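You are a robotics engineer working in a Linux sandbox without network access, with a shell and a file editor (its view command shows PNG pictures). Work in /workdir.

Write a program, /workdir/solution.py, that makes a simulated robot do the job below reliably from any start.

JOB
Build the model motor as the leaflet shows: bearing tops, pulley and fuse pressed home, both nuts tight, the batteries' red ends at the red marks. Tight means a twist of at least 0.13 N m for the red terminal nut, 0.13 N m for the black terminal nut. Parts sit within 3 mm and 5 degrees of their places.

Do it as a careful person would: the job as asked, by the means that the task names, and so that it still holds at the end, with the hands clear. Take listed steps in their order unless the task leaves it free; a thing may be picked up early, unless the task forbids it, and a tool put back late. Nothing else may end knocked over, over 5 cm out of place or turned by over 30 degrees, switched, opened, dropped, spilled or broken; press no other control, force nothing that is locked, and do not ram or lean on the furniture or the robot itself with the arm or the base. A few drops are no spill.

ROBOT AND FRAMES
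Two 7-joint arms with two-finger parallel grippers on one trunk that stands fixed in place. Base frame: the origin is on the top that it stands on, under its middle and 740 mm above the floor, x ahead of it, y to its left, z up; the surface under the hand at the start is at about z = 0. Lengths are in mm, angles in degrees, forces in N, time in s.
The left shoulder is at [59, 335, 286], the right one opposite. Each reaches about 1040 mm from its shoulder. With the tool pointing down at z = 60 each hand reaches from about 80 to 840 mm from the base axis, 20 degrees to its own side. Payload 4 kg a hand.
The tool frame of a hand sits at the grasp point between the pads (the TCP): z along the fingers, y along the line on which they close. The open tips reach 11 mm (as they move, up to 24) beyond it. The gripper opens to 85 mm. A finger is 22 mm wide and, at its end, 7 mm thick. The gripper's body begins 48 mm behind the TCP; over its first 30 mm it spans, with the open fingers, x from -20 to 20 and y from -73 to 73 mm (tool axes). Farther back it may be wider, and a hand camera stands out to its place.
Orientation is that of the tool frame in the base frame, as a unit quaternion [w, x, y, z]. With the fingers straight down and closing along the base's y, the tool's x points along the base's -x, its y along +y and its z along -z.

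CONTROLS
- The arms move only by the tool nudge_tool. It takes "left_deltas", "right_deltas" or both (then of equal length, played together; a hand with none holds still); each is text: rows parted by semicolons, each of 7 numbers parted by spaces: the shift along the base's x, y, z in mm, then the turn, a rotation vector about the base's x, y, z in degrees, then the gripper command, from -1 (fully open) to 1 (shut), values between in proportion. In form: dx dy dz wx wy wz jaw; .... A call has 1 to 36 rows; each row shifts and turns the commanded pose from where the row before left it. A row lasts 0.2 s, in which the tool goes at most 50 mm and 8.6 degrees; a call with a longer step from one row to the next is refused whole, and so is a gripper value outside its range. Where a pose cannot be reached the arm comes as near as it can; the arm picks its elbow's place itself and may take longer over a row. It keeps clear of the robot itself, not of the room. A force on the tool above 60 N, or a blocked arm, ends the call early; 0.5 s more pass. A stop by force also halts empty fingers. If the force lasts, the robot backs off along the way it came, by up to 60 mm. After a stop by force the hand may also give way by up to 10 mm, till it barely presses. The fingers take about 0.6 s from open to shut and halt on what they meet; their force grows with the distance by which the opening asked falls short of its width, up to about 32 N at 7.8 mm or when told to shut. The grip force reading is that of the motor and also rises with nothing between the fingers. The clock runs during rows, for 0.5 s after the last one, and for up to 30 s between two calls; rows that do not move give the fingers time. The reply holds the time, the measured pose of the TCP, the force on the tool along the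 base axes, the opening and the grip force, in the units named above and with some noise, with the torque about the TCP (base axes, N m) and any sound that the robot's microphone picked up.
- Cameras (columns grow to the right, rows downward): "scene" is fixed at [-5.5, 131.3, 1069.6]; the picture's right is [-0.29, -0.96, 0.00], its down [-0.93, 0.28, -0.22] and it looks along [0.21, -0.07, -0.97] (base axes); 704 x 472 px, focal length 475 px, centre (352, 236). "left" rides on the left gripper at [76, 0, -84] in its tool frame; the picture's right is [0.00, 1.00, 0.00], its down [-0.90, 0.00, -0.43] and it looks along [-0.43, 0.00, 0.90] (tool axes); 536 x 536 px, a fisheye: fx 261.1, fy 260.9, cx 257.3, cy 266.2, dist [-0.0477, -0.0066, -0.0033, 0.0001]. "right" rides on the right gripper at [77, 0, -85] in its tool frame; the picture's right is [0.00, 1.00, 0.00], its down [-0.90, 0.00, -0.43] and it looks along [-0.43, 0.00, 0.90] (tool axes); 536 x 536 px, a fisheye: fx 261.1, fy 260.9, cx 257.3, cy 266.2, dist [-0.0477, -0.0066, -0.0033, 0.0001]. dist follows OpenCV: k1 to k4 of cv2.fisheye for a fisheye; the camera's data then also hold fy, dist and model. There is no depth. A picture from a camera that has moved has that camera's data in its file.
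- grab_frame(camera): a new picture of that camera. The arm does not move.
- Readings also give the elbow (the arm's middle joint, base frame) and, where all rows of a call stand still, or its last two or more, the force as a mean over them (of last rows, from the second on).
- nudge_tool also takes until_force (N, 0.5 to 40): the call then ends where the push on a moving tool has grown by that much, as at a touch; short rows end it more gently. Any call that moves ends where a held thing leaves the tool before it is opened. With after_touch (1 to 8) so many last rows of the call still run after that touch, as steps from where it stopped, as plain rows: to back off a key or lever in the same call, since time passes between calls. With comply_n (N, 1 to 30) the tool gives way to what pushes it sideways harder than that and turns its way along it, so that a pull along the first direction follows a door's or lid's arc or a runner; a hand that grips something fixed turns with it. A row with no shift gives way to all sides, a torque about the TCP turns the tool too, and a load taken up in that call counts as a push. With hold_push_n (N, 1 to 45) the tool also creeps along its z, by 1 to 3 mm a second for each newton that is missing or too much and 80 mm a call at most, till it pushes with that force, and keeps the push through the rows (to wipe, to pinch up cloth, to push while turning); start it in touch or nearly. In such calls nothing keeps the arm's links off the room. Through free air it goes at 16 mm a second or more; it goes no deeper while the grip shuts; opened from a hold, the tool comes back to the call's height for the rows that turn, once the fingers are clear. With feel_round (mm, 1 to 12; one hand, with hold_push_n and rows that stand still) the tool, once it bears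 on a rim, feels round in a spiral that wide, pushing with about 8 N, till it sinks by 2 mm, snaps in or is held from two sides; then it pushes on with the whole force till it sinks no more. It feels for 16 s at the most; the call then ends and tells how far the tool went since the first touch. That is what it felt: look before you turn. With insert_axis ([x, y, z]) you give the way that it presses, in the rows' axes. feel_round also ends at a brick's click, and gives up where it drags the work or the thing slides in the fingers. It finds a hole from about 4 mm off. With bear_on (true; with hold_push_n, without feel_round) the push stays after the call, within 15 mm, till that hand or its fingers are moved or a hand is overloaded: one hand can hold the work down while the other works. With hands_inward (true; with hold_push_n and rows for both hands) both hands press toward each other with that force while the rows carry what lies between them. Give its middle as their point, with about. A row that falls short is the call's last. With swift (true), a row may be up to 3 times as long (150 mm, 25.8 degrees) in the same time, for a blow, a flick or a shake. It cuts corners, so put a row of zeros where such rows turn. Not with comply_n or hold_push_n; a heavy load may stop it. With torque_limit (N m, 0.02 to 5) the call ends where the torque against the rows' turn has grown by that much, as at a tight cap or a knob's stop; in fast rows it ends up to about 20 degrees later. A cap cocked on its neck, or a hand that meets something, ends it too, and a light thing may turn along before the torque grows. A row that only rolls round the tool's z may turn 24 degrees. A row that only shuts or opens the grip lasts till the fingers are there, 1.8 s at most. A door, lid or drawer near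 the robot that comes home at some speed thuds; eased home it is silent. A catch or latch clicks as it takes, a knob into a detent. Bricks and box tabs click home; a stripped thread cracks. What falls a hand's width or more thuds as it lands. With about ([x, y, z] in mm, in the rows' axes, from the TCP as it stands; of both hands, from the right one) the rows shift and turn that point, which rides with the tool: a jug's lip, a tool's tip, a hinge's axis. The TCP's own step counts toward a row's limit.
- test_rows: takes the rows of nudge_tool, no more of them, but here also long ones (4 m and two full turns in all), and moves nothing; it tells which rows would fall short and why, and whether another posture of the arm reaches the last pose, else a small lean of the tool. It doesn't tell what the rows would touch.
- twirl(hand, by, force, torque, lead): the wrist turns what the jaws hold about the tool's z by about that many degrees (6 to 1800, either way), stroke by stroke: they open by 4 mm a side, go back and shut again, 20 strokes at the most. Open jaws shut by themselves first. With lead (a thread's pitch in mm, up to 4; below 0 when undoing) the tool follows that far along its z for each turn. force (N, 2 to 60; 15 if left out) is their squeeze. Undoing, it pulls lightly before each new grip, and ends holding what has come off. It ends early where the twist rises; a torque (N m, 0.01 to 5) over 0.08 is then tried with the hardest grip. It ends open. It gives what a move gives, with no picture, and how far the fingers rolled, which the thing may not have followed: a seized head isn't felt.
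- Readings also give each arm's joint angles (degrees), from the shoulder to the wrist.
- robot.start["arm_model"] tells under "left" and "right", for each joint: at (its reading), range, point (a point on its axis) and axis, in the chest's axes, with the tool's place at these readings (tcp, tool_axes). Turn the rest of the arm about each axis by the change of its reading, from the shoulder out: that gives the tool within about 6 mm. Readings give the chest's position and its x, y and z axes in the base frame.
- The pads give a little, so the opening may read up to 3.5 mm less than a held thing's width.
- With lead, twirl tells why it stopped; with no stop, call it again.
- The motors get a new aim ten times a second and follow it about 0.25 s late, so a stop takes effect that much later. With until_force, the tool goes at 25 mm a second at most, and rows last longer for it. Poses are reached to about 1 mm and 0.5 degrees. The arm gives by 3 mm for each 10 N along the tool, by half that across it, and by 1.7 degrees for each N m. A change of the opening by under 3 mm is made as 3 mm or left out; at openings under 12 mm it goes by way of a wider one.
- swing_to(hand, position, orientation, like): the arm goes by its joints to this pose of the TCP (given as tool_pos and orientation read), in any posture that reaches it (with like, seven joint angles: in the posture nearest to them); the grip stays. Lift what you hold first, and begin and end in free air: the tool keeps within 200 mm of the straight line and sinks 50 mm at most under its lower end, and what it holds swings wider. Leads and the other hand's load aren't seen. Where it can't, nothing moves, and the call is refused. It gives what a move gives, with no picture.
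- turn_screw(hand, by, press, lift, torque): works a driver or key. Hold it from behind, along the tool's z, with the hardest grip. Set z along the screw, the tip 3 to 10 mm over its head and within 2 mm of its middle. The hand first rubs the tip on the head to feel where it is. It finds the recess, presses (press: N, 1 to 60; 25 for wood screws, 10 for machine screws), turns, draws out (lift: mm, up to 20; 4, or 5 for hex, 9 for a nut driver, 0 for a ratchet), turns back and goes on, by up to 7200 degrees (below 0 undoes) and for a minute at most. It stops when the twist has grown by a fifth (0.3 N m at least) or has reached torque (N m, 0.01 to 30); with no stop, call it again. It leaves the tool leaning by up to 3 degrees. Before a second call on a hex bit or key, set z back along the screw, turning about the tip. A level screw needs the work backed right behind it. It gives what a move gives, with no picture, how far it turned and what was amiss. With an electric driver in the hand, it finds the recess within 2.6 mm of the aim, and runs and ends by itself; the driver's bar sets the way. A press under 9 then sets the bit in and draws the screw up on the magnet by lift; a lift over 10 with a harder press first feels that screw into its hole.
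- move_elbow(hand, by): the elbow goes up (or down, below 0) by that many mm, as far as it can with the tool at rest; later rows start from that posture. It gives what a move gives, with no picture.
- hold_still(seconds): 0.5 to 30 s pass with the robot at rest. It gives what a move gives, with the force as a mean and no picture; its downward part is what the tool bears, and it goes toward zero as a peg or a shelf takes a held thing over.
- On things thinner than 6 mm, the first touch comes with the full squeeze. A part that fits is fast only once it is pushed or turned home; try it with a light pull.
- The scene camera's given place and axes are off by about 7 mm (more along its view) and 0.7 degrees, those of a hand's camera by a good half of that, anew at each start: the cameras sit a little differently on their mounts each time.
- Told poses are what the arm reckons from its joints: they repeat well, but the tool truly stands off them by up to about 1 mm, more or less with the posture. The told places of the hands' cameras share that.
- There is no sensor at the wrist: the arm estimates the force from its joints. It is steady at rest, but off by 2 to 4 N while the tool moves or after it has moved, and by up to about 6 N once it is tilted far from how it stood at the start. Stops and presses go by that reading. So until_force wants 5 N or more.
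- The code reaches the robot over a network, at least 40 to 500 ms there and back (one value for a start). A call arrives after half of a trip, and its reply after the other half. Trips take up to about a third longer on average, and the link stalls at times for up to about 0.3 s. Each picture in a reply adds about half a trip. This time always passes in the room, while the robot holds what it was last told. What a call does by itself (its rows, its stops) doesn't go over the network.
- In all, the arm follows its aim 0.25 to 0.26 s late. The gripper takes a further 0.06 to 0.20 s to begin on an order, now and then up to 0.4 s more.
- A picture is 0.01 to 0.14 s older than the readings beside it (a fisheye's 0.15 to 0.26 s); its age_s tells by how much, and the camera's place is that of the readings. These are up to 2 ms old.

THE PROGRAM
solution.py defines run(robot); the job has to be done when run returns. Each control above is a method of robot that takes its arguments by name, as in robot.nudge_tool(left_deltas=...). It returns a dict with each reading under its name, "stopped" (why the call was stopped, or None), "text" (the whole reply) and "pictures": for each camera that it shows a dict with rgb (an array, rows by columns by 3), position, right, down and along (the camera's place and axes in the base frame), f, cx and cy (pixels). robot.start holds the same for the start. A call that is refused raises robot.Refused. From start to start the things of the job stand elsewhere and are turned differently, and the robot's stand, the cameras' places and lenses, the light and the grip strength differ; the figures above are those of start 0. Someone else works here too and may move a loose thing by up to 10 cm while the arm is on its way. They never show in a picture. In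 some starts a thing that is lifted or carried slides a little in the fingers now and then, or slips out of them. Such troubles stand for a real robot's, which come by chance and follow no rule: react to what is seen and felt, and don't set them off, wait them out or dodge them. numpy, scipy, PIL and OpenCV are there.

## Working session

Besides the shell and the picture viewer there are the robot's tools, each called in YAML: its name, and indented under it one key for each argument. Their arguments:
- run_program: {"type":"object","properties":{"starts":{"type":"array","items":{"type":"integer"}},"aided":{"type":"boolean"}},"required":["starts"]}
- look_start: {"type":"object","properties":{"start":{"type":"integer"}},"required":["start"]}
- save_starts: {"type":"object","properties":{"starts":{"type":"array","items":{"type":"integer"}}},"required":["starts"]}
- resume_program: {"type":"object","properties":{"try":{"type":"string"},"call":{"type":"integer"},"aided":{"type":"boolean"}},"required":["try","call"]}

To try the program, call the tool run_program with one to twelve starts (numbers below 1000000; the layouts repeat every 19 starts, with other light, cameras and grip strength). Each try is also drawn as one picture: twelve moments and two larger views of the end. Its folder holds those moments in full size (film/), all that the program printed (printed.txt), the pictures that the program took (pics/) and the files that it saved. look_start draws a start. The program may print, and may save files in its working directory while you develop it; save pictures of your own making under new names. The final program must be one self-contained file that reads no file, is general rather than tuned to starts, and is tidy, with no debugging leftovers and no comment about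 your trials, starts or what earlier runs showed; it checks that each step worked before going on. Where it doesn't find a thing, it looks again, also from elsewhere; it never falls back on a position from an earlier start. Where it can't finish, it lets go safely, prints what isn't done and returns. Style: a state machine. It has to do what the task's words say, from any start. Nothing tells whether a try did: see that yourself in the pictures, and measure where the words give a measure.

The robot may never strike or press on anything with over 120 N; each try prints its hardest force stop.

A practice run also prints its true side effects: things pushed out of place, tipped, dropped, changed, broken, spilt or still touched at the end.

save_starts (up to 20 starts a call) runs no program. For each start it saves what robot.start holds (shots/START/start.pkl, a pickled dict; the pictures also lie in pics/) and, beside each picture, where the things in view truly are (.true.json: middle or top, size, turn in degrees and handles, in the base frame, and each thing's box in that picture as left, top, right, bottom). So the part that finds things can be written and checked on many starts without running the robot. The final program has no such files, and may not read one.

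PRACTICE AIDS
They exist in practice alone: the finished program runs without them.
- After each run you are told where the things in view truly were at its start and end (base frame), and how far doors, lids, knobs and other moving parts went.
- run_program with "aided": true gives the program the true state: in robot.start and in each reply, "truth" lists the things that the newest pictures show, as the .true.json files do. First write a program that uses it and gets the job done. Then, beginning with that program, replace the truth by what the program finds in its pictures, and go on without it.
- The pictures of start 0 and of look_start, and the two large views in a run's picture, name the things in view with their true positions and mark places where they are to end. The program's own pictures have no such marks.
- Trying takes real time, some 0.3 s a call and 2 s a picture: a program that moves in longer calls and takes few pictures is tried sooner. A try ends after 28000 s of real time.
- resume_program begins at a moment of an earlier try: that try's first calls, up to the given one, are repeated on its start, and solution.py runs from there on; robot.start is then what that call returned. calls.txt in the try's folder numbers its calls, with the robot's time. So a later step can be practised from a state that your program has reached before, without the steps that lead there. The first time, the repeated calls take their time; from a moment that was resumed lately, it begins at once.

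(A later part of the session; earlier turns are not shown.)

```bash
cd /workdir && cat src/i_bench.py src/j_grasp.py
```

```text
# ---------------------------------------------------------------------------
# What is known of the things on the table, and the looks that keep it up to date
# ---------------------------------------------------------------------------

CLUTTER_HEIGHT, SEATED = 12.0, 2.6
LOOKING = [downward(yaw, lean) for yaw in range(0, 360, 30) for lean in (0, 12, 30)]
ALL_ROUND = [downward(yaw, lean) @ turn(EX, roll) for yaw in range(0, 360, 30)
             for lean, roll in ((0, 0), (12, 0), (35, 0), (10, 25), (10, -25))]

# Where a part may lie, the likeliest first: whether over the base, about how high, and whether on other things.
BEDS = [(False, FLOOR, False), (True, PLATE + 2, False), (False, 12, True), (True, 32, True)]


def around(point, reach, cell=3):
    return Grid(np.asarray(point) - reach, np.asarray(point) + reach, cell)


def level(frame):
    return pose((*frame[:2, 3], 0), turn(EZ, heading(frame[:3, 0])))


class Bench:
    """The base with what is built on it, the loose parts, and the other things in the way."""

    def __init__(self, room):
        self.room = room
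        self.base, self.loose, self.built = None, [], {}
        self.views, self.decoys, self.beds = [], [], BEDS[:1]
        self.ground = Grid((-30, -1000), (640, 760), 3)
        self.rough = np.ones(self.ground.size, bool)
        self.fixtures = NOTHING

    def placed(self, step):
        return Part(step.kind, self.base.frame @ self.built[step.name])

    def goal(self, step):
        """The frame that a step's part is to have, given how the part that takes it stands."""
        seat = step.seat
        if step.host in self.built:
            change = self.built[step.host] @ inverse(STEP[step.host].seat)
            seat = pose((*apply(change, seat[:3, 3])[:2], seat[2, 3]), level(change)[:3, :3] @ seat[:3, :3])
        return self.base.frame @ seat

    def way(self, step):
        return self.base.frame[:3, :3] @ step.way

    def is_pinned(self, step):
        """Whether a later step's part has been built over the seat of this one."""
        lifted = Part(step.kind, shifted(self.goal(step), 8 * EZ))
        return any(self.placed(later).share_in(lifted) > 0
                   for later in STEPS[STEPS.index(step) + 1:] if later.name in self.built)

    def things(self, but=None):
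        """The base and all parts; but may name one of them, or a step, to be left out."""
        return ([thing for thing in (self.base, *self.loose) if thing is not None and thing is not but]
                + [self.placed(step) for step in STEPS if step.name in self.built and step is not but])

    def blockers(self, but=None):
        return [thing.blocker for thing in self.things(but)]

    def missing(self):
        wanted = [step.kind for step in STEPS if step.name not in self.built]
        for part in self.loose:
            if part.kind in wanted:
                wanted.remove(part.kind)
        return wanted

    def obstacles(self, point, reach, but=None):
        """Points on all solid things that a hand working at a point could meet."""
        points = np.vstack([self.fixtures, self.room.low_points()] + [thing.cloud for thing in self.things(but)])
        distances = np.linalg.norm(points - point, axis=1)
        points = points[(distances < reach) & (points[:, 2] > 0.2 * distances - 10)]
        points = points[np.argsort(-points[:, 2])]
        return points[np.unique(np.round(points / 2).astype(int) @ (1 << 24, 1 << 12, 1), return_index=True)[1]]

    def clutter(self, view, point):
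        """Points on the rims, nests and cloths that a view shows round a point."""
        points = around(point, 60, 1.5).points(CLUTTER_HEIGHT - 4).reshape(-1, 3)
        points = points[sample(view.roughness, view.project(points)) > 0.06]
        behind = view.at_height(view.project(points), TABLE)
        points = points[view.sees(behind, [(thing.kind.shape, thing.frame, 2.5) for thing in self.things()])]
        return np.vstack([points * (1, 1, 0) + EZ * z for z in (CLUTTER_HEIGHT - 5, CLUTTER_HEIGHT)])

    def on_table(self, point):
        off_stands = np.hypot(*(self.room.fixed[:, :2] - point[:2]).T).min() - 35
        return min(self.room.off_leaflet(point), self.room.off_walls(point), off_stands) > 0

    def on_base(self, point):
        return (np.abs(apply(inverse(self.base.frame), point))[:2] < BASE.shape.high[:2]).all()

    def floor_at(self, point):
        return PLATE + 2 if self.on_base(point) else FLOOR

    # Looking

    def look_at(self, point, distance, arms=None, rotations=LOOKING, unlike=(), others=None):
        """Take a picture of a point with an empty hand, if possible from another side than the given
        views and not from behind the others, in a cramped place from farther off; None if no hand can."""
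        def drawback(camera):
            turned = min((gap(camera, v.camera)[1] for v in unlike), default=0)
            aside = min((slope(unit(camera[:3, 3] - point), unit(v.eye - point)) for v in unlike), default=0)
            hidden = any(shape.hides(*(apply(inverse(frame), p) for p in (camera[:3, 3], [point])), 3)[0]
                         for shape, frame, _ in others or ())
            return 5 * hidden - min(turned, 70) / 15 - min(aside, 25) / 7

        point = np.asarray(point, float)
        obstacles, options = self.obstacles(point, 400), []
        for farther in (0, 50, 100):
            options += [(cost + farther / 30 + self.room.is_parked(arm) + drawback(tool @ arm.mount), arm, tool, joints)
                        for arm in arms or self.room.arms if not len(arm.load)
                        for cost, tool, joints in self.room.viewpoints(arm, point, distance + farther, rotations)]
            options.sort(key=lambda option: option[0])
            clear = [*itertools.islice((o for o in options if hand_clearance(o[2], FULL_OPENING, obstacles) > 15), 5)]
            if len(clear) >= 4:
                break
        for _, arm, tool, joints in clear:
            with suppress(Refusal):
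                self.room.rise(arm)
                arm.open_to(FULL_OPENING)
                self.room.travel(arm, tool, joints)
                return arm.look()
        return None

    def look_twice(self, point, distance=170, earlier=(), others=None):
        """Pictures of a point from two more sides, added to the earlier ones."""
        views = list(earlier)
        for _ in range(2):
            views += filter(None, [self.look_at(point, distance, unlike=views, others=others)])
        if not views:
            raise Refusal("no camera can be brought there")
        return views

    def sweep(self, places, distance=260):
        """Add pictures of those of the places that are on the table to the views."""
        for x, y in places:
            if self.room.sides[0] + 110 < y < self.room.sides[1] - 110:
                self.views = self.views[-27:] + list(filter(None, [self.look_at((x, y, 0), distance)]))

    # The base

    def find_base(self, views):
        """Search the views, one at a time, for the base; tells whether it was found."""
        grid, found = Grid((60, -600), (540, 600), 8), []
        for place in itertools.islice(filter(self.on_table, spots(BASE, views, grid, TABLE)), 3):
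            for view in best_views(views, place, 80, 2):
                found += [locate_base(view, frame) for frame in guesses(BASE, [view], place, TABLE)]
        trace('find_base', [(round(f.support, 2), np.round(f.frame[:3, 3])) for f in found])
        best = max(found, key=lambda f: f.support, default=None)
        if best is None or best.support < 0.35:
            return False
        self.base = Part(BASE, level(best.frame))
        return True

    def track_base(self, views, others=()):
        """Refit the base in new views; tells whether it still stands about where it did."""
        others = [*others, *self.blockers(self.base)]
        for doubt in (2.5, 8):
            found = fit(BASE.shape, self.base.frame, views, (doubt, doubt, 1, 0.3, 0.3, doubt),
                        reaches(views, self.base.middle, doubt), others, level(self.base.frame))
            trace('base', round(found.support, 2), np.round(found.frame[:3, 3] - self.base.frame[:3, 3], 2), round(found.frame[2, 3], 1))
            if found.support > (0.4 if gap(found.frame, self.base.frame)[0] < 1.5 else 0.5):
                self.base.frame = found.frame
                return True
        return False

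    def regain_base(self):
        """Find the base again after it has been moved."""
        views = self.look_twice(self.base.middle, 260)
        if not (self.find_base(views) and self.track_base(self.look_twice(self.base.middle, 200))):
            raise Trouble("the base is not to be seen")

    def calibrate(self, arm):
        """Learn how an arm's camera sits by looking at the base from several sides."""
        views = []
        for _ in range(9):
            view = self.look_at(apply(self.base.frame, EZ * PLATE), 185, [arm], ALL_ROUND, views)
            if view is None:
                continue
            before = self.base.frame
            if locate_base(view, before).support < 0.4 and self.find_base([view]):
                if gap(before, self.base.frame)[0] > 8:
                    views, self.views = [], []
            views.append(view)
            frame = calibrate(arm.lens, views, self.base.frame) if len(views) >= 5 else None
            if frame is not None:
                self.base.frame, arm.calibrated = frame, True
                self.views += views
                return
        raise Trouble(f"the {arm.name} camera could not be calibrated on the base")

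    # The loose parts

    def lookalikes(self, kind):
        """The other kinds of the same colour that are still to be built in."""
        return {step.kind for step in STEPS if step.kind.colour == kind.colour and step.name not in self.built} - {kind}

    def is_mistaken(self, part, views, others):
        """Whether a look-alike explains better what the views show of a part."""
        floor = self.floor_at(part.middle)
        rivals = (identify(kind, views, part.middle, floor, others) for kind in self.lookalikes(part.kind))
        return any(rival.score > part.score and rival.overlaps(part) for rival in filter(None, rivals))

    def select(self, found, views):
        """The best of some finds that are missing parts and leave room for each other."""
        wanted, taken, others = self.missing(), [], self.blockers()
        for part in sorted(found, key=lambda p: -p.score):
            if part.kind in wanted and not any(map(part.overlaps, taken)) and not self.is_mistaken(part, views, others):
                wanted.remove(part.kind)
                taken.append(part)
        return taken

    def search(self, views, grid, leads=()):
        """The missing parts that the views show on a grid, or where some leads lie."""
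        wanted, found, taken = self.missing(), [], []
        for on_base, floor, askew in self.beds:
            known = self.things(self.base if on_base else None)
            for kind in dict.fromkeys(wanted):
                barred = [decoy for decoy in self.decoys if decoy.kind is kind]
                barred += [thing for thing in known if not askew or kind.colour in thing.kind.shape.colours]
                places = [lead.middle for lead in leads if lead.kind is kind] + list(spots(kind, views, grid, floor))
                found += candidates(kind, wanted.count(kind), views,
                                    filter(self.on_base if on_base else self.on_table, places),
                                    barred, [thing.blocker for thing in known], floor, askew)
            taken = self.select(found, views)
            trace('search', floor, [(p.kind.name, round(p.score, 2), np.round(p.middle)) for p in taken if len(self.beds) > 1])
            if any(part.score >= SURE for part in taken):
                break
        return taken

    def seek(self):
        """Search the views for the parts that are still missing."""
        while self.missing() and self.views:
            found = self.search(self.views, self.ground)
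            self.loose += found
            if not found:
                break

    def examine(self, part):
        """Look closely at a doubtful part from two sides, and keep what is found there."""
        self.loose.remove(part)
        with suppress(Refusal):
            views = self.look_twice(part.middle)
            for thing in self.search(views, around(part.middle, 130), [part]):
                if np.linalg.norm(thing.middle - part.middle) < 25 and thing.score > 0.5:
                    thing.score = max(thing.score, SURE)
                if thing.score >= SURE:
                    self.loose.append(thing)
        if not any(thing.overlaps(part) for thing in self.loose):
            self.decoys.append(part)

    def gather(self, places):
        """Examine the doubtful parts, and look at the places, three at a time, while any part is missing."""
        for _ in range(40):
            trace('stock', [(p.kind.name, round(p.score, 2), np.round(p.middle)) for p in self.loose if p.score < SURE], [k.name for k in self.missing()])
            doubtful = [part for part in self.loose if part.score < SURE]
            if doubtful:
                self.examine(doubtful[0])
            elif self.missing() and places:
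                self.sweep(places[:3], 220)
                places = places[3:]
            else:
                break
            self.seek()

    def map_ground(self):
        """Note where the table is not known to be bare, and the stands that the armature lies on."""
        rough, weights = self.ground.mosaic(self.views, 3, lambda v: np.float32(v.roughness > 0.035))
        table = self.ground.mosaic(self.views, 0, lambda v: v.likeness("table"))[0]
        self.rough = (rough > 0.25) | (weights < 0.02) | (table < 0.4)
        for part in self.loose:
            if part.kind is ARMATURE and ARMATURE.foot(part.frame) > 7:
                self.fixtures = apply(pose(part.frame[:3, 3], level(part.frame)[:3, :3]), STANDS.cloud)

    def free_spots(self, part, count=3):
        """Places on bare ground, well apart, where a part may be set down; the handiest first."""
        taken = self.rough.copy()
        for points in [self.fixtures] + [thing.cloud for thing in self.things()]:
            taken[self.ground.cells(points)] = True
        room = cv2.distanceTransform(np.uint8(~taken), cv2.DIST_L2, 5) * self.ground.cell - part.kind.shape.radius
        points = self.ground.points(TABLE)
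        remoteness = np.hypot(points[..., 0] - 300, 0.4 * points[..., 1])
        merit = np.where(room > 8, np.minimum(room, 45) - remoteness / 6, -np.inf)
        found = []
        while len(found) < count and np.isfinite(merit.max()):
            found.append(points.reshape(-1, 3)[merit.argmax()])
            merit[np.linalg.norm(points - found[-1], axis=2) < 130] = -np.inf
        return found

    # The built parts

    def check(self, step, views, last_seen, finished):
        """Measure a part that should be in its seat; gives whether it is, and the best fit.

        A part that is not yet finished may stand short of its seat. The fits start in the seat, where the
        part was last seen, short of the seat, and caught on the rim on each side."""
        kind, way, others = step.kind, self.way(step), self.blockers(step)
        goal = self.goal(step)
        last_seen, slack = kind.nearest(last_seen, goal), 0.0 if finished else max(step.depth - 2, 6)
        marks, basis, widths = corners(kind.shape.low, kind.shape.high), self.base.frame[:3, :3], (5, 3, 2, 1.5)
        on_rims = [pose(goal[:3, 3] + 4 * side - 2 * way, turn(np.cross(side, EZ), lean) @ goal[:3, :3])
                   for axis, lean in zip(basis.T, (7, 4)) for side in (axis, -axis)]
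        starts = [(1.0, last_seen), (1.0, shifted(goal, -4 * way))] + [(0.92, start) for start in on_rims]

        def error(frame):
            misses = apply(kind.nearest(frame, goal), marks) - apply(goal, marks)
            return np.linalg.norm(misses + way * np.clip(-misses.mean(0) @ way, 0, slack), axis=1).max()
        fits = [(1.15, fit(kind.shape, goal, views, (0.6, 0.6, 0.15, 0.3, 0.3, 1), widths, others, basis=basis))]
        for trust, start in starts:
            found = fit(kind.shape, start, views, (2, 2, 2, 2, 2, 3), widths, others, basis=basis)
            if (found.frame - goal)[:3] @ (*kind.shape.middle, 1) @ way < 1.5:
                fits.append((trust, found))
        best = max(fits, key=lambda f: f[0] * f[1].support)[1]
        trace('check', step.name, [(round(f.support, 2), round(float(error(f.frame)), 1)) for _, f in fits], np.round(apply(inverse(self.base.frame), kind.nearest(best.frame, goal)[:3, 3]) - step.seat[:3, 3], 1))
        seated = is_borne_out(best) and error(best.frame) < SEATED
        if seated:
            self.built[step.name] = inverse(self.base.frame) @ kind.nearest(best.frame, goal)
        return seated, best


# ---------------------------------------------------------------------------
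# Choosing a grasp that suits both the place where a part lies and the place where it goes
# ---------------------------------------------------------------------------

# A bearing is one orientation of the tool in a part's frame, with many places for the TCP.
Bearing = namedtuple("Bearing", "rotation width places costs")
Stand = namedtuple("Stand", "frame opening joints")
Plan = namedtuple("Plan", "cost arm grasp width pick place")

HOVER, STEEPEST, AMPLE = 45.0, 68.0, 6.0


def clearances(rotation, places, width, points):
    """The hand's distance from the points, up to AMPLE, for TCP places in the plane between its pads."""
    local, shifts = (points - places[0]) @ rotation, (places - places[0]) @ rotation
    x, y, z = local[:, 0], np.abs(local[:, 1]), local[:, 2]
    (x0, _, z0), (x1, _, z1) = shifts.min(0) - AMPLE, shifts.max(0) + AMPLE
    least = np.full(len(places), AMPLE)
    for low, high in hand_boxes(round(2 * width) / 2):
        near = ((z < high[2] + z1) & (z > low[2] + z0) & (y > low[1] - AMPLE) & (y < high[1] + AMPLE)
                & (x < high[0] + x1) & (x > low[0] + x0))
        if near.any():
            middle, half = (low + high) / 2, (high - low) / 2
            out = np.maximum(np.abs(x[near] - middle[0] - shifts[:, :1]) - half[0],
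                             np.abs(z[near] - middle[2] - shifts[:, 2:]) - half[2])
            least = np.minimum(least, np.maximum(out, np.abs(y[near] - middle[1]) - half[1]).min(1))
    return least


@lru_cache(None)
def bearings(kind):
    """The ways to hold a part, costed by how firm each is."""
    found = []
    for (axis, *bounds, basis, toll), sign, angle in itertools.product(kind.grips, BOTH, np.arange(0, 360, 7.5)):
        (low, high), centre = np.array(bounds, float).T, kind.shape.skin[0].mean(0) @ basis
        middle, width = (low + high) / 2, high[axis] - low[axis]
        face = np.array(list(itertools.product(
            *([middle[k]] if k == axis else ticks(low[k], high[k], (high - low).max() / 20) for k in range(3)))))
        y = sign * np.eye(3)[axis]
        rotation = axes(y, turn(y, angle) @ np.roll(y, 1))
        x, _, z = ((face - middle) @ rotation).T
        offset, depth = (a.reshape(-1, 1) for a in np.meshgrid(
            np.linspace(-1, 1, 17) * (x.max() + 7), np.geomspace(2.6, min(np.ptp(z) + 8, 22), 16)))
        inside = np.minimum(PAD_HALF_WIDTH - np.abs(x - offset), z.min() + depth - z)
        share = (inside > 0) / np.maximum((inside > 0).sum(1, keepdims=True), 1)
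        touch = share @ face
        spread = np.sqrt(np.maximum(share @ (face ** 2).sum(1) - (touch ** 2).sum(1), 0))
        deepest = ((z.min() + depth - z) * (inside > 0)).max(1)
        costs = ((2.5 + 0.12 * np.linalg.norm((touch - centre)[:, :2], axis=1)) / (spread + 0.5)
                 + 0.025 * np.abs(share @ x - offset[:, 0]) + np.maximum(6 - inside.max(1), 0) / 8
                 + 1.5 * np.maximum(1 - deepest / 16, 0) ** 2 + 0.002 * depth[:, 0] + max(width - 60, 0) / 40)
        places = middle + np.hstack([offset, 0 * offset, z.min() + depth - fingertip(width)]) @ rotation.T
        rotation, places = basis @ rotation, places @ basis.T
        usable = (inside.max(1) > 2) & (clearances(rotation, places, width + 2, kind.shape.cloud) > 0)
        if usable.any():
            found.append(Bearing(rotation, width, places[usable], costs[usable] + toll))
    return found


class Station:
    """One end of a carry: the frames that the part may have there, and what is in the way.

    path lists where the open hand is on its way there, each as a distance back along its fingers
    and a shift; coaxial asks for a tool that stands on the part's upright axis."""

    def __init__(self, room, frames, floor, points, clutter, plays, path, coaxial=False):
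        self.room, self.frames, self.floor, self.coaxial = room, np.array(frames), floor, coaxial
        self.points, self.clutter, self.plays, self.path = points, clutter, plays, path

    def leaning(self, bearing):
        """For each frame, a cost for a tool that does not point straight down; inf if it leans too far."""
        camera_side, closing, fingers = (self.frames[:, 2, :3] @ bearing.rotation).T
        lean = np.degrees(np.arccos(np.clip(-fingers, -1, 1)))
        cost = 0.8 * (lean / 45) ** 2 + lean / 300 + 4 * np.abs(closing) + 0.3 * np.maximum(-camera_side, 0)
        return np.where((lean < (3 if self.coaxial else STEEPEST)) & (np.abs(closing) < 0.45), cost, np.inf)

    def nearness(self, frame, bearing):
        """For each place of a bearing, a cost for nearness to other things, and the best opening."""
        rotation, places = frame[:3, :3] @ bearing.rotation, apply(frame, bearing.places)
        lowest = (hand_corners(bearing.width) @ rotation[2]).min() + places[:, 2] - self.floor
        usable = (lowest > 0.6) & ((np.hypot(*bearing.places[:, :2].T) < 0.5) | (not self.coaxial))
        shut = clearances(rotation, places, bearing.width, self.points)
        swept = np.vstack([self.points] + [self.points + back * rotation[:, 2] - shift for back, shift in self.path])
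        openings, costs = np.minimum(bearing.width + np.array(self.plays), FULL_OPENING), []
        for rank, opening in enumerate(openings):
            clear = np.minimum(shut, clearances(rotation, places, opening, swept))
            low = np.minimum(*(clearances(rotation, places, w, self.clutter) for w in (bearing.width, opening)))
            cost = (1.2 * (1 - clear / AMPLE) ** 2 + 1.5 * np.clip(1 - low / 2, 0, 2.5)
                    + 0.1 * np.maximum(2.5 - lowest, 0) + 0.15 * rank)
            costs.append(np.where(usable & (clear > 0.6), cost, np.inf))
        return np.min(costs, 0), openings[np.argmin(costs, 0)]

    def stands(self, bearing, arms, limit):
        """For each arm: the least cost at each place of a bearing, and the stand that gives it."""
        leaning = self.leaning(bearing)
        frames, leaning = self.frames[leaning < limit], leaning[leaning < limit]
        tools = frames @ pose(bearing.places[bearing.costs.argmin()], bearing.rotation)
        known, result = {}, {}
        for arm in arms if len(frames) else []:
            joints, strain = self.room.postures(arm, tools)
            least = leaning + 0.5 * strain
            costs, stands = np.full(len(bearing.costs), np.inf), np.full(len(bearing.costs), None)
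            for i in np.argsort(least):
                if least[i] >= min(limit, (costs + bearing.costs - bearing.costs.min()).min() + 0.2):
                    break
                if i not in known:
                    known[i] = self.nearness(frames[i], bearing)
                for k in np.flatnonzero(least[i] + known[i][0] < costs):
                    costs[k], stands[k] = least[i] + known[i][0][k], Stand(frames[i], known[i][1][k], joints[i])
            if np.isfinite(costs).any():
                result[arm] = costs, stands
        return result


def plan_carry(kind, source, target, arms, limit=np.inf):
    """The cheapest plan to take a part from one station to another, or None."""
    options = [(b.costs.min(), source.leaning(b).min(), target.leaning(b).min(), b) for b in bearings(kind)]
    best = None
    for hold, lean_here, lean_there, bearing in sorted(options, key=lambda option: sum(option[:3])):
        if hold + lean_here + lean_there >= limit:
            break
        there = target.stands(bearing, arms, limit - hold - lean_here)
        for arm, (costs, picks) in source.stands(bearing, list(there), limit - hold - lean_there).items():
            total = bearing.costs + costs + there[arm][0]
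            k = total.argmin()
            grasp, ends = pose(bearing.places[k], bearing.rotation), (picks[k], there[arm][1][k])
            if total[k] < limit and all(source.room.can_back(arm, end.joints, end.frame @ grasp, back)
                                        for end, back in zip(ends, (HOVER, 15))):
                best, limit = Plan(total[k], arm, grasp, bearing.width, *ends), total[k] - 0.02
    return best


def pick_station(bench, part, clutter=NOTHING):
    """Where a part lies: the hand comes straight down, then along its fingers."""
    path = [(HOVER / 2, 0), (HOVER, 0), (HOVER, 30 * EZ)]
    return Station(bench.room, part.kind.variants(part.frame), max(part.kind.foot(part.frame), 0),
                   np.vstack([bench.obstacles(part.middle, 230, part), part.bumps]), clutter, (14, 8), path)


def seat_station(bench, step, part):
    """Where a part goes on the motor: it comes along the step's way, and the hand leaves backward."""
    way, goal = bench.way(step), bench.goal(step)
    path = [(25, 0), (0, -(step.depth + 8) * way)]
    return Station(bench.room, step.kind.spins(shifted(goal, -step.drop * way)), 2.0,
                   bench.obstacles(goal[:3, 3], 230, part), NOTHING, (7,), path, step.finish == "tighten")


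def table_station(bench, part, frames, floor=0.5):
    """A free spot where a part may be set down in one of the given frames."""
    spot = apply(frames[0], part.kind.shape.middle)
    return Station(bench.room, frames, floor, bench.obstacles(spot, 230, part), NOTHING, (10,), [(HOVER, 0)])


def lying(kind, rest, spot):
    """The frames of a part that rests on a spot, turned any way."""
    frames = []
    for alike in kind.alike:
        if all(slope((rest @ alike[:3, :3])[2], frame[2, :3]) > 1 for frame in frames):
            frames += [kind.resting(turn(EZ, yaw) @ rest, spot) @ alike for yaw in range(0, 360, 15)]
    return frames


def layings(bench, part):
    """Lists of frames for a part on free spots: as it may be stood, and as it lies now."""
    kind, square = part.kind, part.kind.steadied(part.frame, 40)
    rests = list(kind.stands)
    if square is not None and all(gap(kind.nearest(frame, square), square)[1] > 20
                                  for rest in rests for frame in lying(kind, rest, (0, 0, 0))):
        rests.append(square[:3, :3])
    return [lying(kind, rest, spot) for rest, spot in itertools.product(rests, bench.free_spots(part))]


def stops(bench, part, target, limit):
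    """Stations on the table from which a part can be carried to a target, with the cost of that."""
    kind = part.kind
    for frames in layings(bench, part):
        for _ in range(2):
            plan = frames and plan_carry(kind, table_station(bench, part, frames), target, bench.room.arms, limit)
            if not plan:
                break
            apart = np.array([gap(kind.nearest(frame, plan.pick.frame), plan.pick.frame)[1] for frame in frames])
            trace('stop', np.round(frames[0][2, :3]), np.round(frames[0][:2, 3]), round(plan.cost, 2))
            yield plan.cost, table_station(bench, part, list(itertools.compress(frames, apart < 5)))
            frames = list(itertools.compress(frames, apart > 20))


def plan_route(bench, part, source, seat, toll):
    """The first carry on a part's cheapest way to its seat, and whether it ends there.

    The part may be set down on the table up to twice, at a toll, to be taken anew. If even so
    there is no way, any carry to a free spot will do for a start, even if the fingers land first."""
    def risk(cost):
        return share * cost + 1.5 * max(cost - 5.5, 0)

    if not any(source.stands(bearing, bench.room.arms, np.inf) for bearing in bearings(part.kind)):
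        return None, False
    targets, best, least = [(0.0, seat)], None, np.inf
    for share, enough in ((1.0, 3.2), (0.6, 5.6), (0.6, np.inf)):
        for ahead, target in targets:
            plan = plan_carry(part.kind, source, target, bench.room.arms, (least - ahead) / share)
            trace('first', round(ahead, 2), plan and round(plan.cost, 2))
            if plan is not None and ahead + risk(plan.cost) < least:
                best, least = (plan, target is seat), ahead + risk(plan.cost) - 0.1
        if least < np.inf and best[0].cost < enough or enough == np.inf:
            break
        targets = sorted(((ahead + risk(cost) + toll, stop) for ahead, target in targets[:1]
                          for cost, stop in stops(bench, part, target, (least - ahead - toll - 0.3) / share)),
                         key=lambda entry: entry[0])
    if least < np.inf:
        return best
    plans = (plan_carry(part.kind, source, table_station(bench, part, frames, floor), bench.room.arms)
             for frames in layings(bench, part) for floor in (0.5, -7))
    return next(filter(None, plans), None), False
```

run_program:
  starts: [175,176,177,178,179,180,181,182,183,184]

```text
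start 175: the program ran to its end; ended at 2655 s after 1126 calls; force stops 0; side effects: none; picture: runs/057_start175/film.png
truly, at the start (base frame, mm): motor base middle [217.0, -11.0, 34.0], turned -175.0 degrees; steel yoke middle [383.0, 178.0, 28.0], turned -90.0 degrees; red magnet middle [263.0, 271.0, 20.0], turned 87.0 degrees; blue magnet middle [302.0, 329.0, 20.0], turned -121.0 degrees; bearing post middle [297.0, 170.0, 32.0], turned -90.0 degrees; bearing post middle [344.0, -274.0, 31.0], turned -167.0 degrees; wound armature middle [393.0, -282.0, 29.0], turned -98.0 degrees; brush holder middle [395.0, -159.0, 24.0], turned -99.0 degrees; brush holder middle [249.0, -396.0, 24.0], turned 128.0 degrees; fat green battery middle [99.0, 184.0, 13.0], turned 68.0 degrees; fat green battery middle [184.0, 265.0, 18.0], turned 72.0 degrees; bearing top middle [300.0, 251.0, 11.0], turned 71.0 degrees; bearing top middle [300.0, -247.0, 11.0], turned 138.0 degrees; orange pulley middle [308.0, -370.0, 12.0], turned 99.0 degrees; red terminal nut middle [260.0, -325.0, 12.0], turned -90.0 degrees; black terminal nut middle [143.0, -333.0, 9.0], turned 90.0 degrees
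truly, at the end (base frame, mm): motor base middle [215.0, -12.0, 34.0], turned -175.0 degrees; steel yoke middle [241.0, -37.0, 37.0], turned 5.0 degrees; red magnet middle [243.0, -64.0, 58.0], turned 5.0 degrees; blue magnet middle [239.0, -9.0, 58.0], turned 4.0 degrees; bearing post middle [155.0, -44.0, 41.0], turned -175.0 degrees; bearing post middle [279.0, -33.0, 41.0], turned 5.0 degrees; wound armature middle [210.0, -39.0, 58.0], turned -174.0 degrees; brush holder middle [188.0, -67.0, 38.0], turned -175.0 degrees; brush holder middle [183.0, -15.0, 38.0], turned 5.0 degrees; fat green battery middle [278.0, 44.0, 27.0], turned -175.0 degrees; fat green battery middle [217.0, 41.0, 27.0], turned -176.0 degrees; bearing top middle [279.0, -33.0, 68.0], turned 5.0 degrees; bearing top middle [155.0, -44.0, 68.0], turned 4.0 degrees; orange pulley middle [137.0, -46.0, 58.0], turned -85.0 degrees; red terminal nut middle [189.0, -77.0, 69.0], turned 68.0 degrees; black terminal nut middle [182.0, -5.0, 69.0], turned -110.0 degrees
front post: the right arm was stopped (right hand): the held thing left the tool; the commanded pose is now the measured one
red nut: the fingers did not close on the part
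red nut: the part is not where it was
The motor is built.

start 176: the program ran to its end; ended at 2799 s after 1157 calls; force stops 0; side effects: none; picture: runs/057_start176/film.png
truly, at the start (base frame, mm): motor base middle [282.0, 55.0, 34.0], turned -178.0 degrees; steel yoke middle [433.0, 228.0, 28.0], turned -90.0 degrees; red magnet middle [443.0, 168.0, 15.0], turned 170.0 degrees; blue magnet middle [330.0, 300.0, 20.0], turned -6.0 degrees; bearing post middle [404.0, 280.0, 31.0], turned 25.0 degrees; bearing post middle [303.0, -93.0, 26.0], turned 51.0 degrees; wound armature middle [443.0, -232.0, 29.0], turned -96.0 degrees; brush holder middle [283.0, -160.0, 29.0], turned -90.0 degrees; brush holder middle [283.0, -215.0, 29.0], turned -90.0 degrees; fat green battery middle [243.0, 374.0, 18.0], turned 145.0 degrees; fat green battery middle [242.0, 211.0, 18.0], turned -62.0 degrees; bearing top middle [313.0, 227.0, 11.0], turned 15.0 degrees; bearing top middle [356.0, -201.0, 11.0], turned -37.0 degrees; orange pulley middle [375.0, -319.0, 12.0], turned -36.0 degrees; red terminal nut middle [310.0, -275.0, 12.0], turned -90.0 degrees; black terminal nut middle [104.0, -261.0, 7.0], turned 40.0 degrees
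truly, at the end (base frame, mm): motor base middle [281.0, 57.0, 34.0], turned -180.0 degrees; steel yoke middle [305.0, 30.0, 37.0], turned -180.0 degrees; red magnet middle [305.0, 2.0, 58.0], turned -180.0 degrees; blue magnet middle [304.0, 58.0, 58.0], turned -180.0 degrees; bearing post middle [219.0, 30.0, 41.0], turned -180.0 degrees; bearing post middle [343.0, 31.0, 41.0], turned -180.0 degrees; wound armature middle [273.0, 30.0, 58.0], turned 171.0 degrees; brush holder middle [249.0, 4.0, 38.0], turned 178.0 degrees; brush holder middle [248.0, 57.0, 38.0], turned -2.0 degrees; fat green battery middle [286.0, 110.0, 27.0], turned -180.0 degrees; fat green battery middle [346.0, 107.0, 27.0], turned -180.0 degrees; bearing top middle [343.0, 31.0, 68.0], turned 0.0 degrees; bearing top middle [219.0, 30.0, 68.0], turned 0.0 degrees; orange pulley middle [201.0, 30.0, 58.0], turned -90.0 degrees; red terminal nut middle [249.0, -5.0, 69.0], turned -2.0 degrees; black terminal nut middle [249.0, 67.0, 69.0], turned -60.0 degrees
pulley: the left arm was stopped (left hand): the held thing left the tool; the commanded pose is now the measured one
pulley: the fingers did not close on the part
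pulley: the left arm was stopped (left hand): the held thing left the tool; the commanded pose is now the measured one
fuse: a finger met something on its way down
fuse: the fingers did not close on the part
The motor is built.

start 177: the program ran to its end; ended at 2520 s after 1099 calls; force stops 0; side effects: none; picture: runs/057_start177/film.png
truly, at the start (base frame, mm): motor base middle [219.0, -5.0, 34.0], turned -30.0 degrees; steel yoke middle [383.0, 178.0, 28.0], turned -90.0 degrees; red magnet middle [390.0, 295.0, 20.0], turned 96.0 degrees; blue magnet middle [424.0, 273.0, 20.0], turned 79.0 degrees; bearing post middle [251.0, 286.0, 31.0], turned 163.0 degrees; bearing post middle [334.0, -95.0, 7.0], turned -100.0 degrees; wound armature middle [393.0, -282.0, 29.0], turned -82.0 degrees; brush holder middle [233.0, -210.0, 29.0], turned -90.0 degrees; brush holder middle [350.0, -396.0, 24.0], turned 132.0 degrees; fat green battery middle [67.0, 170.0, 13.0], turned 179.0 degrees; fat green battery middle [43.0, 231.0, 13.0], turned 44.0 degrees; bearing top middle [277.0, 234.0, 11.0], turned 132.0 degrees; bearing top middle [297.0, -262.0, 11.0], turned -90.0 degrees; orange pulley middle [325.0, -335.0, 12.0], turned -90.0 degrees; red terminal nut middle [255.0, -377.0, 12.0], turned 68.0 degrees; black terminal nut middle [210.0, -431.0, 9.0], turned 144.0 degrees
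truly, at the end (base frame, mm): motor base middle [219.0, -5.0, 34.0], turned -30.0 degrees; steel yoke middle [211.0, 30.0, 37.0], turned 150.0 degrees; red magnet middle [225.0, 54.0, 58.0], turned 150.0 degrees; blue magnet middle [197.0, 5.0, 58.0], turned 151.0 degrees; bearing post middle [178.0, 49.0, 41.0], turned -30.0 degrees; bearing post middle [285.0, -13.0, 41.0], turned -30.0 degrees; wound armature middle [238.0, 14.0, 58.0], turned -36.0 degrees; brush holder middle [246.0, -21.0, 38.0], turned 149.0 degrees; brush holder middle [272.0, 25.0, 38.0], turned -30.0 degrees; fat green battery middle [134.0, -17.0, 27.0], turned -30.0 degrees; fat green battery middle [187.0, -49.0, 27.0], turned -30.0 degrees; bearing top middle [178.0, 49.0, 68.0], turned 150.0 degrees; bearing top middle [285.0, -13.0, 68.0], turned 150.0 degrees; orange pulley middle [301.0, -22.0, 58.0], turned -120.0 degrees; red terminal nut middle [277.0, 33.0, 69.0], turned -36.0 degrees; black terminal nut middle [241.0, -29.0, 69.0], turned -81.0 degrees
red nut: the left arm was stopped (left hand): the held thing left the tool; the commanded pose is now the measured one
The motor is built.

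start 178: the program ran to its end; ended at 2270 s after 1000 calls; force stops 0; side effects: none; picture: runs/057_start178/film.png
truly, at the start (base frame, mm): motor base middle [283.0, -94.0, 34.0], turned 173.0 degrees; steel yoke middle [395.0, 142.0, 28.0], turned 172.0 degrees; red magnet middle [333.0, 286.0, 20.0], turned -1.0 degrees; blue magnet middle [335.0, 249.0, 20.0], turned -124.0 degrees; bearing post middle [440.0, 234.0, 31.0], turned 151.0 degrees; bearing post middle [384.0, -329.0, 31.0], turned 97.0 degrees; wound armature middle [443.0, -332.0, 29.0], turned -95.0 degrees; brush holder middle [284.0, -260.0, 29.0], turned -90.0 degrees; brush holder middle [284.0, -315.0, 29.0], turned -90.0 degrees; fat green battery middle [244.0, 274.0, 18.0], turned 91.0 degrees; fat green battery middle [235.0, 136.0, 18.0], turned -107.0 degrees; bearing top middle [327.0, 148.0, 11.0], turned -3.0 degrees; bearing top middle [398.0, -267.0, 11.0], turned 17.0 degrees; orange pulley middle [352.0, -396.0, 12.0], turned 9.0 degrees; red terminal nut middle [299.0, -372.0, 12.0], turned 24.0 degrees; black terminal nut middle [226.0, -332.0, 13.0], turned -90.0 degrees
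truly, at the end (base frame, mm): motor base middle [281.0, -92.0, 34.0], turned 172.0 degrees; steel yoke middle [302.0, -121.0, 37.0], turned 172.0 degrees; red magnet middle [298.0, -149.0, 58.0], turned 172.0 degrees; blue magnet middle [306.0, -94.0, 58.0], turned 172.0 degrees; bearing post middle [339.0, -127.0, 41.0], turned 172.0 degrees; bearing post middle [216.0, -109.0, 41.0], turned 172.0 degrees; wound armature middle [271.0, -117.0, 58.0], turned 171.0 degrees; brush holder middle [242.0, -139.0, 38.0], turned 170.0 degrees; brush holder middle [250.0, -87.0, 38.0], turned -8.0 degrees; fat green battery middle [294.0, -40.0, 27.0], turned 171.0 degrees; fat green battery middle [356.0, -51.0, 27.0], turned 171.0 degrees; bearing top middle [216.0, -109.0, 68.0], turned 172.0 degrees; bearing top middle [339.0, -127.0, 68.0], turned -8.0 degrees; orange pulley middle [200.0, -106.0, 58.0], turned -98.0 degrees; red terminal nut middle [241.0, -149.0, 69.0], turned -176.0 degrees; black terminal nut middle [251.0, -78.0, 69.0], turned -146.0 degrees
fuse: the right arm was stopped in row 4 (right hand): the held thing left the tool; the commanded pose is now the measured one
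The motor is built.

start 179: the program ran to its end; ended at 2343 s after 1037 calls; force stops 0; side effects: none; picture: runs/057_start179/film.png
truly, at the start (base frame, mm): motor base middle [302.0, -133.0, 34.0], turned -11.0 degrees; steel yoke middle [433.0, 78.0, 28.0], turned -90.0 degrees; red magnet middle [431.0, 154.0, 20.0], turned 44.0 degrees; blue magnet middle [380.0, 212.0, 20.0], turned 110.0 degrees; bearing post middle [310.0, 17.0, 27.0], turned 112.0 degrees; bearing post middle [338.0, -246.0, 12.0], turned -127.0 degrees; wound armature middle [443.0, -382.0, 29.0], turned -97.0 degrees; brush holder middle [283.0, -310.0, 29.0], turned -90.0 degrees; brush holder middle [308.0, -447.0, 29.0], turned 72.0 degrees; fat green battery middle [275.0, 175.0, 18.0], turned -90.0 degrees; fat green battery middle [100.0, 77.0, 13.0], turned -163.0 degrees; bearing top middle [369.0, 162.0, 11.0], turned -4.0 degrees; bearing top middle [381.0, -336.0, 11.0], turned 67.0 degrees; orange pulley middle [375.0, -435.0, 12.0], turned -90.0 degrees; red terminal nut middle [288.0, -405.0, 12.0], turned 11.0 degrees; black terminal nut middle [244.0, -467.0, 12.0], turned -160.0 degrees
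truly, at the end (base frame, mm): motor base middle [302.0, -130.0, 34.0], turned -10.0 degrees; steel yoke middle [283.0, -101.0, 37.0], turned 170.0 degrees; red magnet middle [288.0, -73.0, 58.0], turned -11.0 degrees; blue magnet middle [278.0, -128.0, 58.0], turned 169.0 degrees; bearing post middle [246.0, -94.0, 41.0], turned 170.0 degrees; bearing post middle [368.0, -116.0, 41.0], turned 170.0 degrees; wound armature middle [314.0, -106.0, 58.0], turned -12.0 degrees; brush holder middle [343.0, -85.0, 38.0], turned -11.0 degrees; brush holder middle [334.0, -136.0, 38.0], turned 170.0 degrees; fat green battery middle [228.0, -169.0, 27.0], turned -10.0 degrees; fat green battery middle [287.0, -182.0, 27.0], turned -10.0 degrees; bearing top middle [246.0, -94.0, 68.0], turned 169.0 degrees; bearing top middle [368.0, -116.0, 68.0], turned -10.0 degrees; orange pulley middle [385.0, -119.0, 58.0], turned -100.0 degrees; red terminal nut middle [345.0, -75.0, 69.0], turned -177.0 degrees; black terminal nut middle [332.0, -146.0, 69.0], turned 142.0 degrees
The motor is built.

start 180: the program ran to its end; ended at 2228 s after 920 calls; force stops 0; side effects: none; picture: runs/057_start180/film.png
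truly, at the start (base frame, mm): motor base middle [327.0, 15.0, 34.0], turned -99.0 degrees; steel yoke middle [433.0, 228.0, 28.0], turned -90.0 degrees; red magnet middle [288.0, 384.0, 20.0], turned 155.0 degrees; blue magnet middle [505.0, 317.0, 15.0], turned 81.0 degrees; bearing post middle [305.0, 269.0, 31.0], turned -21.0 degrees; bearing post middle [347.0, -160.0, 32.0], turned -90.0 degrees; wound armature middle [443.0, -232.0, 29.0], turned -98.0 degrees; brush holder middle [303.0, -281.0, 29.0], turned 129.0 degrees; brush holder middle [283.0, -215.0, 29.0], turned -90.0 degrees; fat green battery middle [275.0, 325.0, 18.0], turned -90.0 degrees; fat green battery middle [250.0, 286.0, 18.0], turned -179.0 degrees; bearing top middle [382.0, 282.0, 11.0], turned 129.0 degrees; bearing top middle [349.0, -229.0, 11.0], turned 71.0 degrees; orange pulley middle [375.0, -285.0, 12.0], turned -90.0 degrees; red terminal nut middle [296.0, -352.0, 9.0], turned -149.0 degrees; black terminal nut middle [242.0, -315.0, 12.0], turned 43.0 degrees
truly, at the end (base frame, mm): motor base middle [326.0, 13.0, 34.0], turned -100.0 degrees; steel yoke middle [356.0, 32.0, 37.0], turned 80.0 degrees; red magnet middle [383.0, 28.0, 58.0], turned 81.0 degrees; blue magnet middle [328.0, 37.0, 58.0], turned 80.0 degrees; bearing post middle [362.0, 70.0, 41.0], turned -100.0 degrees; bearing post middle [341.0, -52.0, 41.0], turned 80.0 degrees; wound armature middle [350.0, 2.0, 58.0], turned -104.0 degrees; brush holder middle [372.0, -27.0, 38.0], turned -102.0 degrees; brush holder middle [320.0, -18.0, 38.0], turned 81.0 degrees; fat green battery middle [275.0, 26.0, 27.0], turned -99.0 degrees; fat green battery middle [288.0, 89.0, 27.0], turned -100.0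 degrees; bearing top middle [362.0, 70.0, 68.0], turned -100.0 degrees; bearing top middle [341.0, -52.0, 68.0], turned -100.0 degrees; orange pulley middle [338.0, -69.0, 58.0], turned -10.0 degrees; red terminal nut middle [382.0, -29.0, 69.0], turned 124.0 degrees; black terminal nut middle [311.0, -17.0, 69.0], turned 146.0 degrees
The motor is built.

start 181: the program ran to its end; ended at 2002 s after 916 calls; force stops 0; side effects: none; picture: runs/057_start181/film.png
truly, at the start (base frame, mm): motor base middle [333.0, 44.0, 34.0], turned -99.0 degrees; steel yoke middle [435.0, 218.0, 28.0], turned 96.0 degrees; red magnet middle [338.0, 250.0, 20.0], turned 71.0 degrees; blue magnet middle [314.0, 293.0, 20.0], turned 153.0 degrees; bearing post middle [486.0, 342.0, 31.0], turned -3.0 degrees; bearing post middle [315.0, -105.0, 26.0], turned -103.0 degrees; wound armature middle [443.0, -232.0, 29.0], turned -96.0 degrees; brush holder middle [283.0, -160.0, 29.0], turned -90.0 degrees; brush holder middle [283.0, -215.0, 29.0], turned -90.0 degrees; fat green battery middle [157.0, 209.0, 13.0], turned 38.0 degrees; fat green battery middle [275.0, 238.0, 18.0], turned -90.0 degrees; bearing top middle [361.0, 305.0, 11.0], turned -96.0 degrees; bearing top middle [347.0, -212.0, 11.0], turned -90.0 degrees; orange pulley middle [383.0, -317.0, 12.0], turned -68.0 degrees; red terminal nut middle [328.0, -265.0, 12.0], turned -170.0 degrees; black terminal nut middle [230.0, -304.0, 12.0], turned -134.0 degrees
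truly, at the end (base frame, mm): motor base middle [328.0, 42.0, 34.0], turned -101.0 degrees; steel yoke middle [358.0, 61.0, 37.0], turned -101.0 degrees; red magnet middle [385.0, 55.0, 58.0], turned -101.0 degrees; blue magnet middle [331.0, 66.0, 58.0], turned 79.0 degrees; bearing post middle [341.0, -24.0, 41.0], turned 79.0 degrees; wound armature middle [352.0, 31.0, 58.0], turned -103.0 degrees; brush holder middle [321.0, 11.0, 38.0], turned 79.0 degrees; brush holder middle [373.0, 1.0, 38.0], turned -104.0 degrees; fat green battery middle [278.0, 59.0, 27.0], turned -101.0 degrees; fat green battery middle [291.0, 119.0, 27.0], turned -101.0 degrees; bearing top middle [365.0, 98.0, 68.0], turned -101.0 degrees; bearing top middle [341.0, -24.0, 68.0], turned -101.0 degrees; orange pulley middle [338.0, -40.0, 58.0], turned 169.0 degrees; red terminal nut middle [382.0, -1.0, 69.0], turned -71.0 degrees; black terminal nut middle [312.0, 13.0, 69.0], turned 161.0 degrees; yellow fuse middle [266.0, -3.0, 25.0], turned 79.0 degrees
rear bearing top: the left arm was stopped in row 4 (left hand): the held thing left the tool; the commanded pose is now the measured one
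pulley: the part is not where it was
The motor is built.

start 182: the program ran to its end; ended at 2367 s after 1013 calls; force stops 0; side effects: none; picture: runs/057_start182/film.png
truly, at the start (base frame, mm): motor base middle [222.0, -18.0, 34.0], turned -62.0 degrees; steel yoke middle [376.0, 190.0, 28.0], turned -89.0 degrees; red magnet middle [321.0, 324.0, 20.0], turned -93.0 degrees; blue magnet middle [319.0, 201.0, 20.0], turned -89.0 degrees; bearing post middle [456.0, 244.0, 26.0], turned -177.0 degrees; bearing post middle [344.0, -255.0, 31.0], turned 25.0 degrees; wound armature middle [393.0, -282.0, 29.0], turned -97.0 degrees; brush holder middle [233.0, -210.0, 29.0], turned -90.0 degrees; brush holder middle [234.0, -265.0, 29.0], turned -90.0 degrees; fat green battery middle [204.0, 334.0, 18.0], turned -141.0 degrees; fat green battery middle [100.0, 237.0, 13.0], turned -71.0 degrees; bearing top middle [296.0, 259.0, 11.0], turned -179.0 degrees; bearing top middle [276.0, -307.0, 11.0], turned -11.0 degrees; orange pulley middle [325.0, -323.0, 12.0], turned -44.0 degrees; red terminal nut middle [257.0, -356.0, 12.0], turned -1.0 degrees; black terminal nut middle [232.0, -400.0, 9.0], turned 12.0 degrees
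truly, at the end (base frame, mm): motor base middle [223.0, -17.0, 34.0], turned -62.0 degrees; steel yoke middle [235.0, 17.0, 37.0], turned 118.0 degrees; red magnet middle [259.0, 30.0, 58.0], turned 118.0 degrees; blue magnet middle [210.0, 3.0, 58.0], turned 119.0 degrees; bearing post middle [275.0, -59.0, 41.0], turned -62.0 degrees; bearing post middle [216.0, 50.0, 41.0], turned 118.0 degrees; wound armature middle [249.0, -11.0, 58.0], turned -61.0 degrees; brush holder middle [238.0, -46.0, 38.0], turned 118.0 degrees; brush holder middle [284.0, -20.0, 38.0], turned -62.0 degrees; fat green battery middle [144.0, 17.0, 27.0], turned -61.0 degrees; fat green battery middle [176.0, -36.0, 27.0], turned -62.0 degrees; bearing top middle [216.0, 50.0, 68.0], turned -62.0 degrees; bearing top middle [275.0, -59.0, 68.0], turned 118.0 degrees; orange pulley middle [283.0, -75.0, 58.0], turned -152.0 degrees; red terminal nut middle [293.0, -16.0, 69.0], turned -26.0 degrees; black terminal nut middle [229.0, -50.0, 69.0], turned -180.0 degrees
rear post: the fingers did not close on the part
black nut: the fingers did not close on the part
front battery: the part is not where it was
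The motor is built.

start 183: the program ran to its end; ended at 3066 s after 1210 calls; force stops 0; side effects: none; picture: runs/057_start183/film.png
truly, at the start (base frame, mm): motor base middle [281.0, 60.0, 34.0], turned 14.0 degrees; steel yoke middle [444.0, 279.0, 28.0], turned -3.0 degrees; red magnet middle [397.0, 429.0, 20.0], turned 64.0 degrees; blue magnet middle [313.0, 278.0, 20.0], turned -39.0 degrees; bearing post middle [382.0, 291.0, 31.0], turned -36.0 degrees; bearing post middle [390.0, -113.0, 31.0], turned 8.0 degrees; wound armature middle [443.0, -182.0, 29.0], turned -96.0 degrees; brush holder middle [446.0, -51.0, 8.0], turned -125.0 degrees; brush holder middle [283.0, -165.0, 29.0], turned -90.0 degrees; fat green battery middle [246.0, 360.0, 18.0], turned -92.0 degrees; fat green battery middle [153.0, 425.0, 13.0], turned 113.0 degrees; bearing top middle [318.0, 372.0, 11.0], turned 179.0 degrees; bearing top middle [374.0, -174.0, 11.0], turned -93.0 degrees; orange pulley middle [361.0, -269.0, 12.0], turned -106.0 degrees; red terminal nut middle [310.0, -225.0, 12.0], turned -90.0 degrees; black terminal nut middle [168.0, -197.0, 7.0], turned 69.0 degrees
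truly, at the end (base frame, mm): motor base middle [280.0, 61.0, 34.0], turned 14.0 degrees; steel yoke middle [250.0, 80.0, 37.0], turned -166.0 degrees; red magnet middle [244.0, 107.0, 58.0], turned 14.0 degrees; blue magnet middle [257.0, 53.0, 58.0], turned -166.0 degrees; bearing post middle [334.0, 101.0, 41.0], turned 14.0 degrees; bearing post middle [213.0, 71.0, 41.0], turned 14.0 degrees; wound armature middle [281.0, 88.0, 58.0], turned 4.0 degrees; brush holder middle [311.0, 68.0, 38.0], turned -166.0 degrees; brush holder middle [298.0, 120.0, 38.0], turned 14.0 degrees; fat green battery middle [225.0, -6.0, 27.0], turned 14.0 degrees; fat green battery middle [288.0, 9.0, 27.0], turned 14.0 degrees; bearing top middle [213.0, 71.0, 68.0], turned -166.0 degrees; bearing top middle [334.0, 101.0, 68.0], turned 14.0 degrees; orange pulley middle [351.0, 105.0, 58.0], turned 104.0 degrees; red terminal nut middle [296.0, 129.0, 69.0], turned -95.0 degrees; black terminal nut middle [313.0, 59.0, 69.0], turned -111.0 degrees
blue magnet: the right arm was stopped (right hand): the held thing left the tool; the commanded pose is now the measured one
rear bearing top: the part is not where it was
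front bearing top: the left arm was stopped (left hand): the held thing left the tool; the commanded pose is now the measured one
front bearing top: a finger met something on its way down
front bearing top: there is no way to take the part
front bearing top: a finger met something on its way down
front bearing top: the part is not where it was
pulley: the left arm was stopped in row 4 (left hand): the held thing left the tool; the commanded pose is now the measured one
The motor is built.

start 184: the program ran to its end; ended at 2936 s after 1390 calls; force stops 0; side effects: none; picture: runs/057_start184/film.png
truly, at the start (base frame, mm): motor base middle [283.0, -87.0, 34.0], turned -88.0 degrees; steel yoke middle [433.0, 128.0, 28.0], turned -90.0 degrees; red magnet middle [324.0, 259.0, 20.0], turned 100.0 degrees; blue magnet middle [342.0, 208.0, 20.0], turned -14.0 degrees; bearing post middle [416.0, 181.0, 31.0], turned -166.0 degrees; bearing post middle [393.0, -344.0, 31.0], turned -65.0 degrees; wound armature middle [443.0, -332.0, 29.0], turned -137.0 degrees; brush holder middle [283.0, -260.0, 29.0], turned -90.0 degrees; brush holder middle [283.0, -315.0, 29.0], turned -90.0 degrees; fat green battery middle [53.0, 240.0, 13.0], turned 157.0 degrees; fat green battery middle [275.0, 138.0, 18.0], turned -90.0 degrees; bearing top middle [312.0, 159.0, 11.0], turned 3.0 degrees; bearing top middle [347.0, -312.0, 11.0], turned -90.0 degrees; orange pulley middle [348.0, -388.0, 12.0], turned -99.0 degrees; red terminal nut middle [323.0, -522.0, 9.0], turned -89.0 degrees; black terminal nut middle [204.0, -450.0, 7.0], turned 158.0 degrees
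truly, at the end (base frame, mm): motor base middle [280.0, -88.0, 34.0], turned -89.0 degrees; steel yoke middle [305.0, -63.0, 37.0], turned 91.0 degrees; red magnet middle [333.0, -63.0, 58.0], turned 91.0 degrees; blue magnet middle [277.0, -64.0, 58.0], turned 91.0 degrees; bearing post middle [304.0, -26.0, 41.0], turned -89.0 degrees; bearing post middle [307.0, -149.0, 41.0], turned -89.0 degrees; wound armature middle [305.0, -94.0, 58.0], turned -91.0 degrees; brush holder middle [332.0, -119.0, 38.0], turned -89.0 degrees; brush holder middle [280.0, -120.0, 38.0], turned 91.0 degrees; fat green battery middle [228.0, -83.0, 27.0], turned -88.0 degrees; fat green battery middle [227.0, -21.0, 27.0], turned -89.0 degrees; bearing top middle [304.0, -26.0, 68.0], turned -88.0 degrees; bearing top middle [307.0, -149.0, 68.0], turned -89.0 degrees; orange pulley middle [307.0, -167.0, 58.0], turned -179.0 degrees; red terminal nut middle [342.0, -119.0, 69.0], turned 31.0 degrees; black terminal nut middle [270.0, -120.0, 69.0], turned -24.0 degrees
fuse: the part would not go in
front battery: the right arm was stopped (right hand): the held thing left the tool; the commanded pose is now the measured one
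front battery: the part has not been found
front battery: the part has not been found
The motor is built.
```

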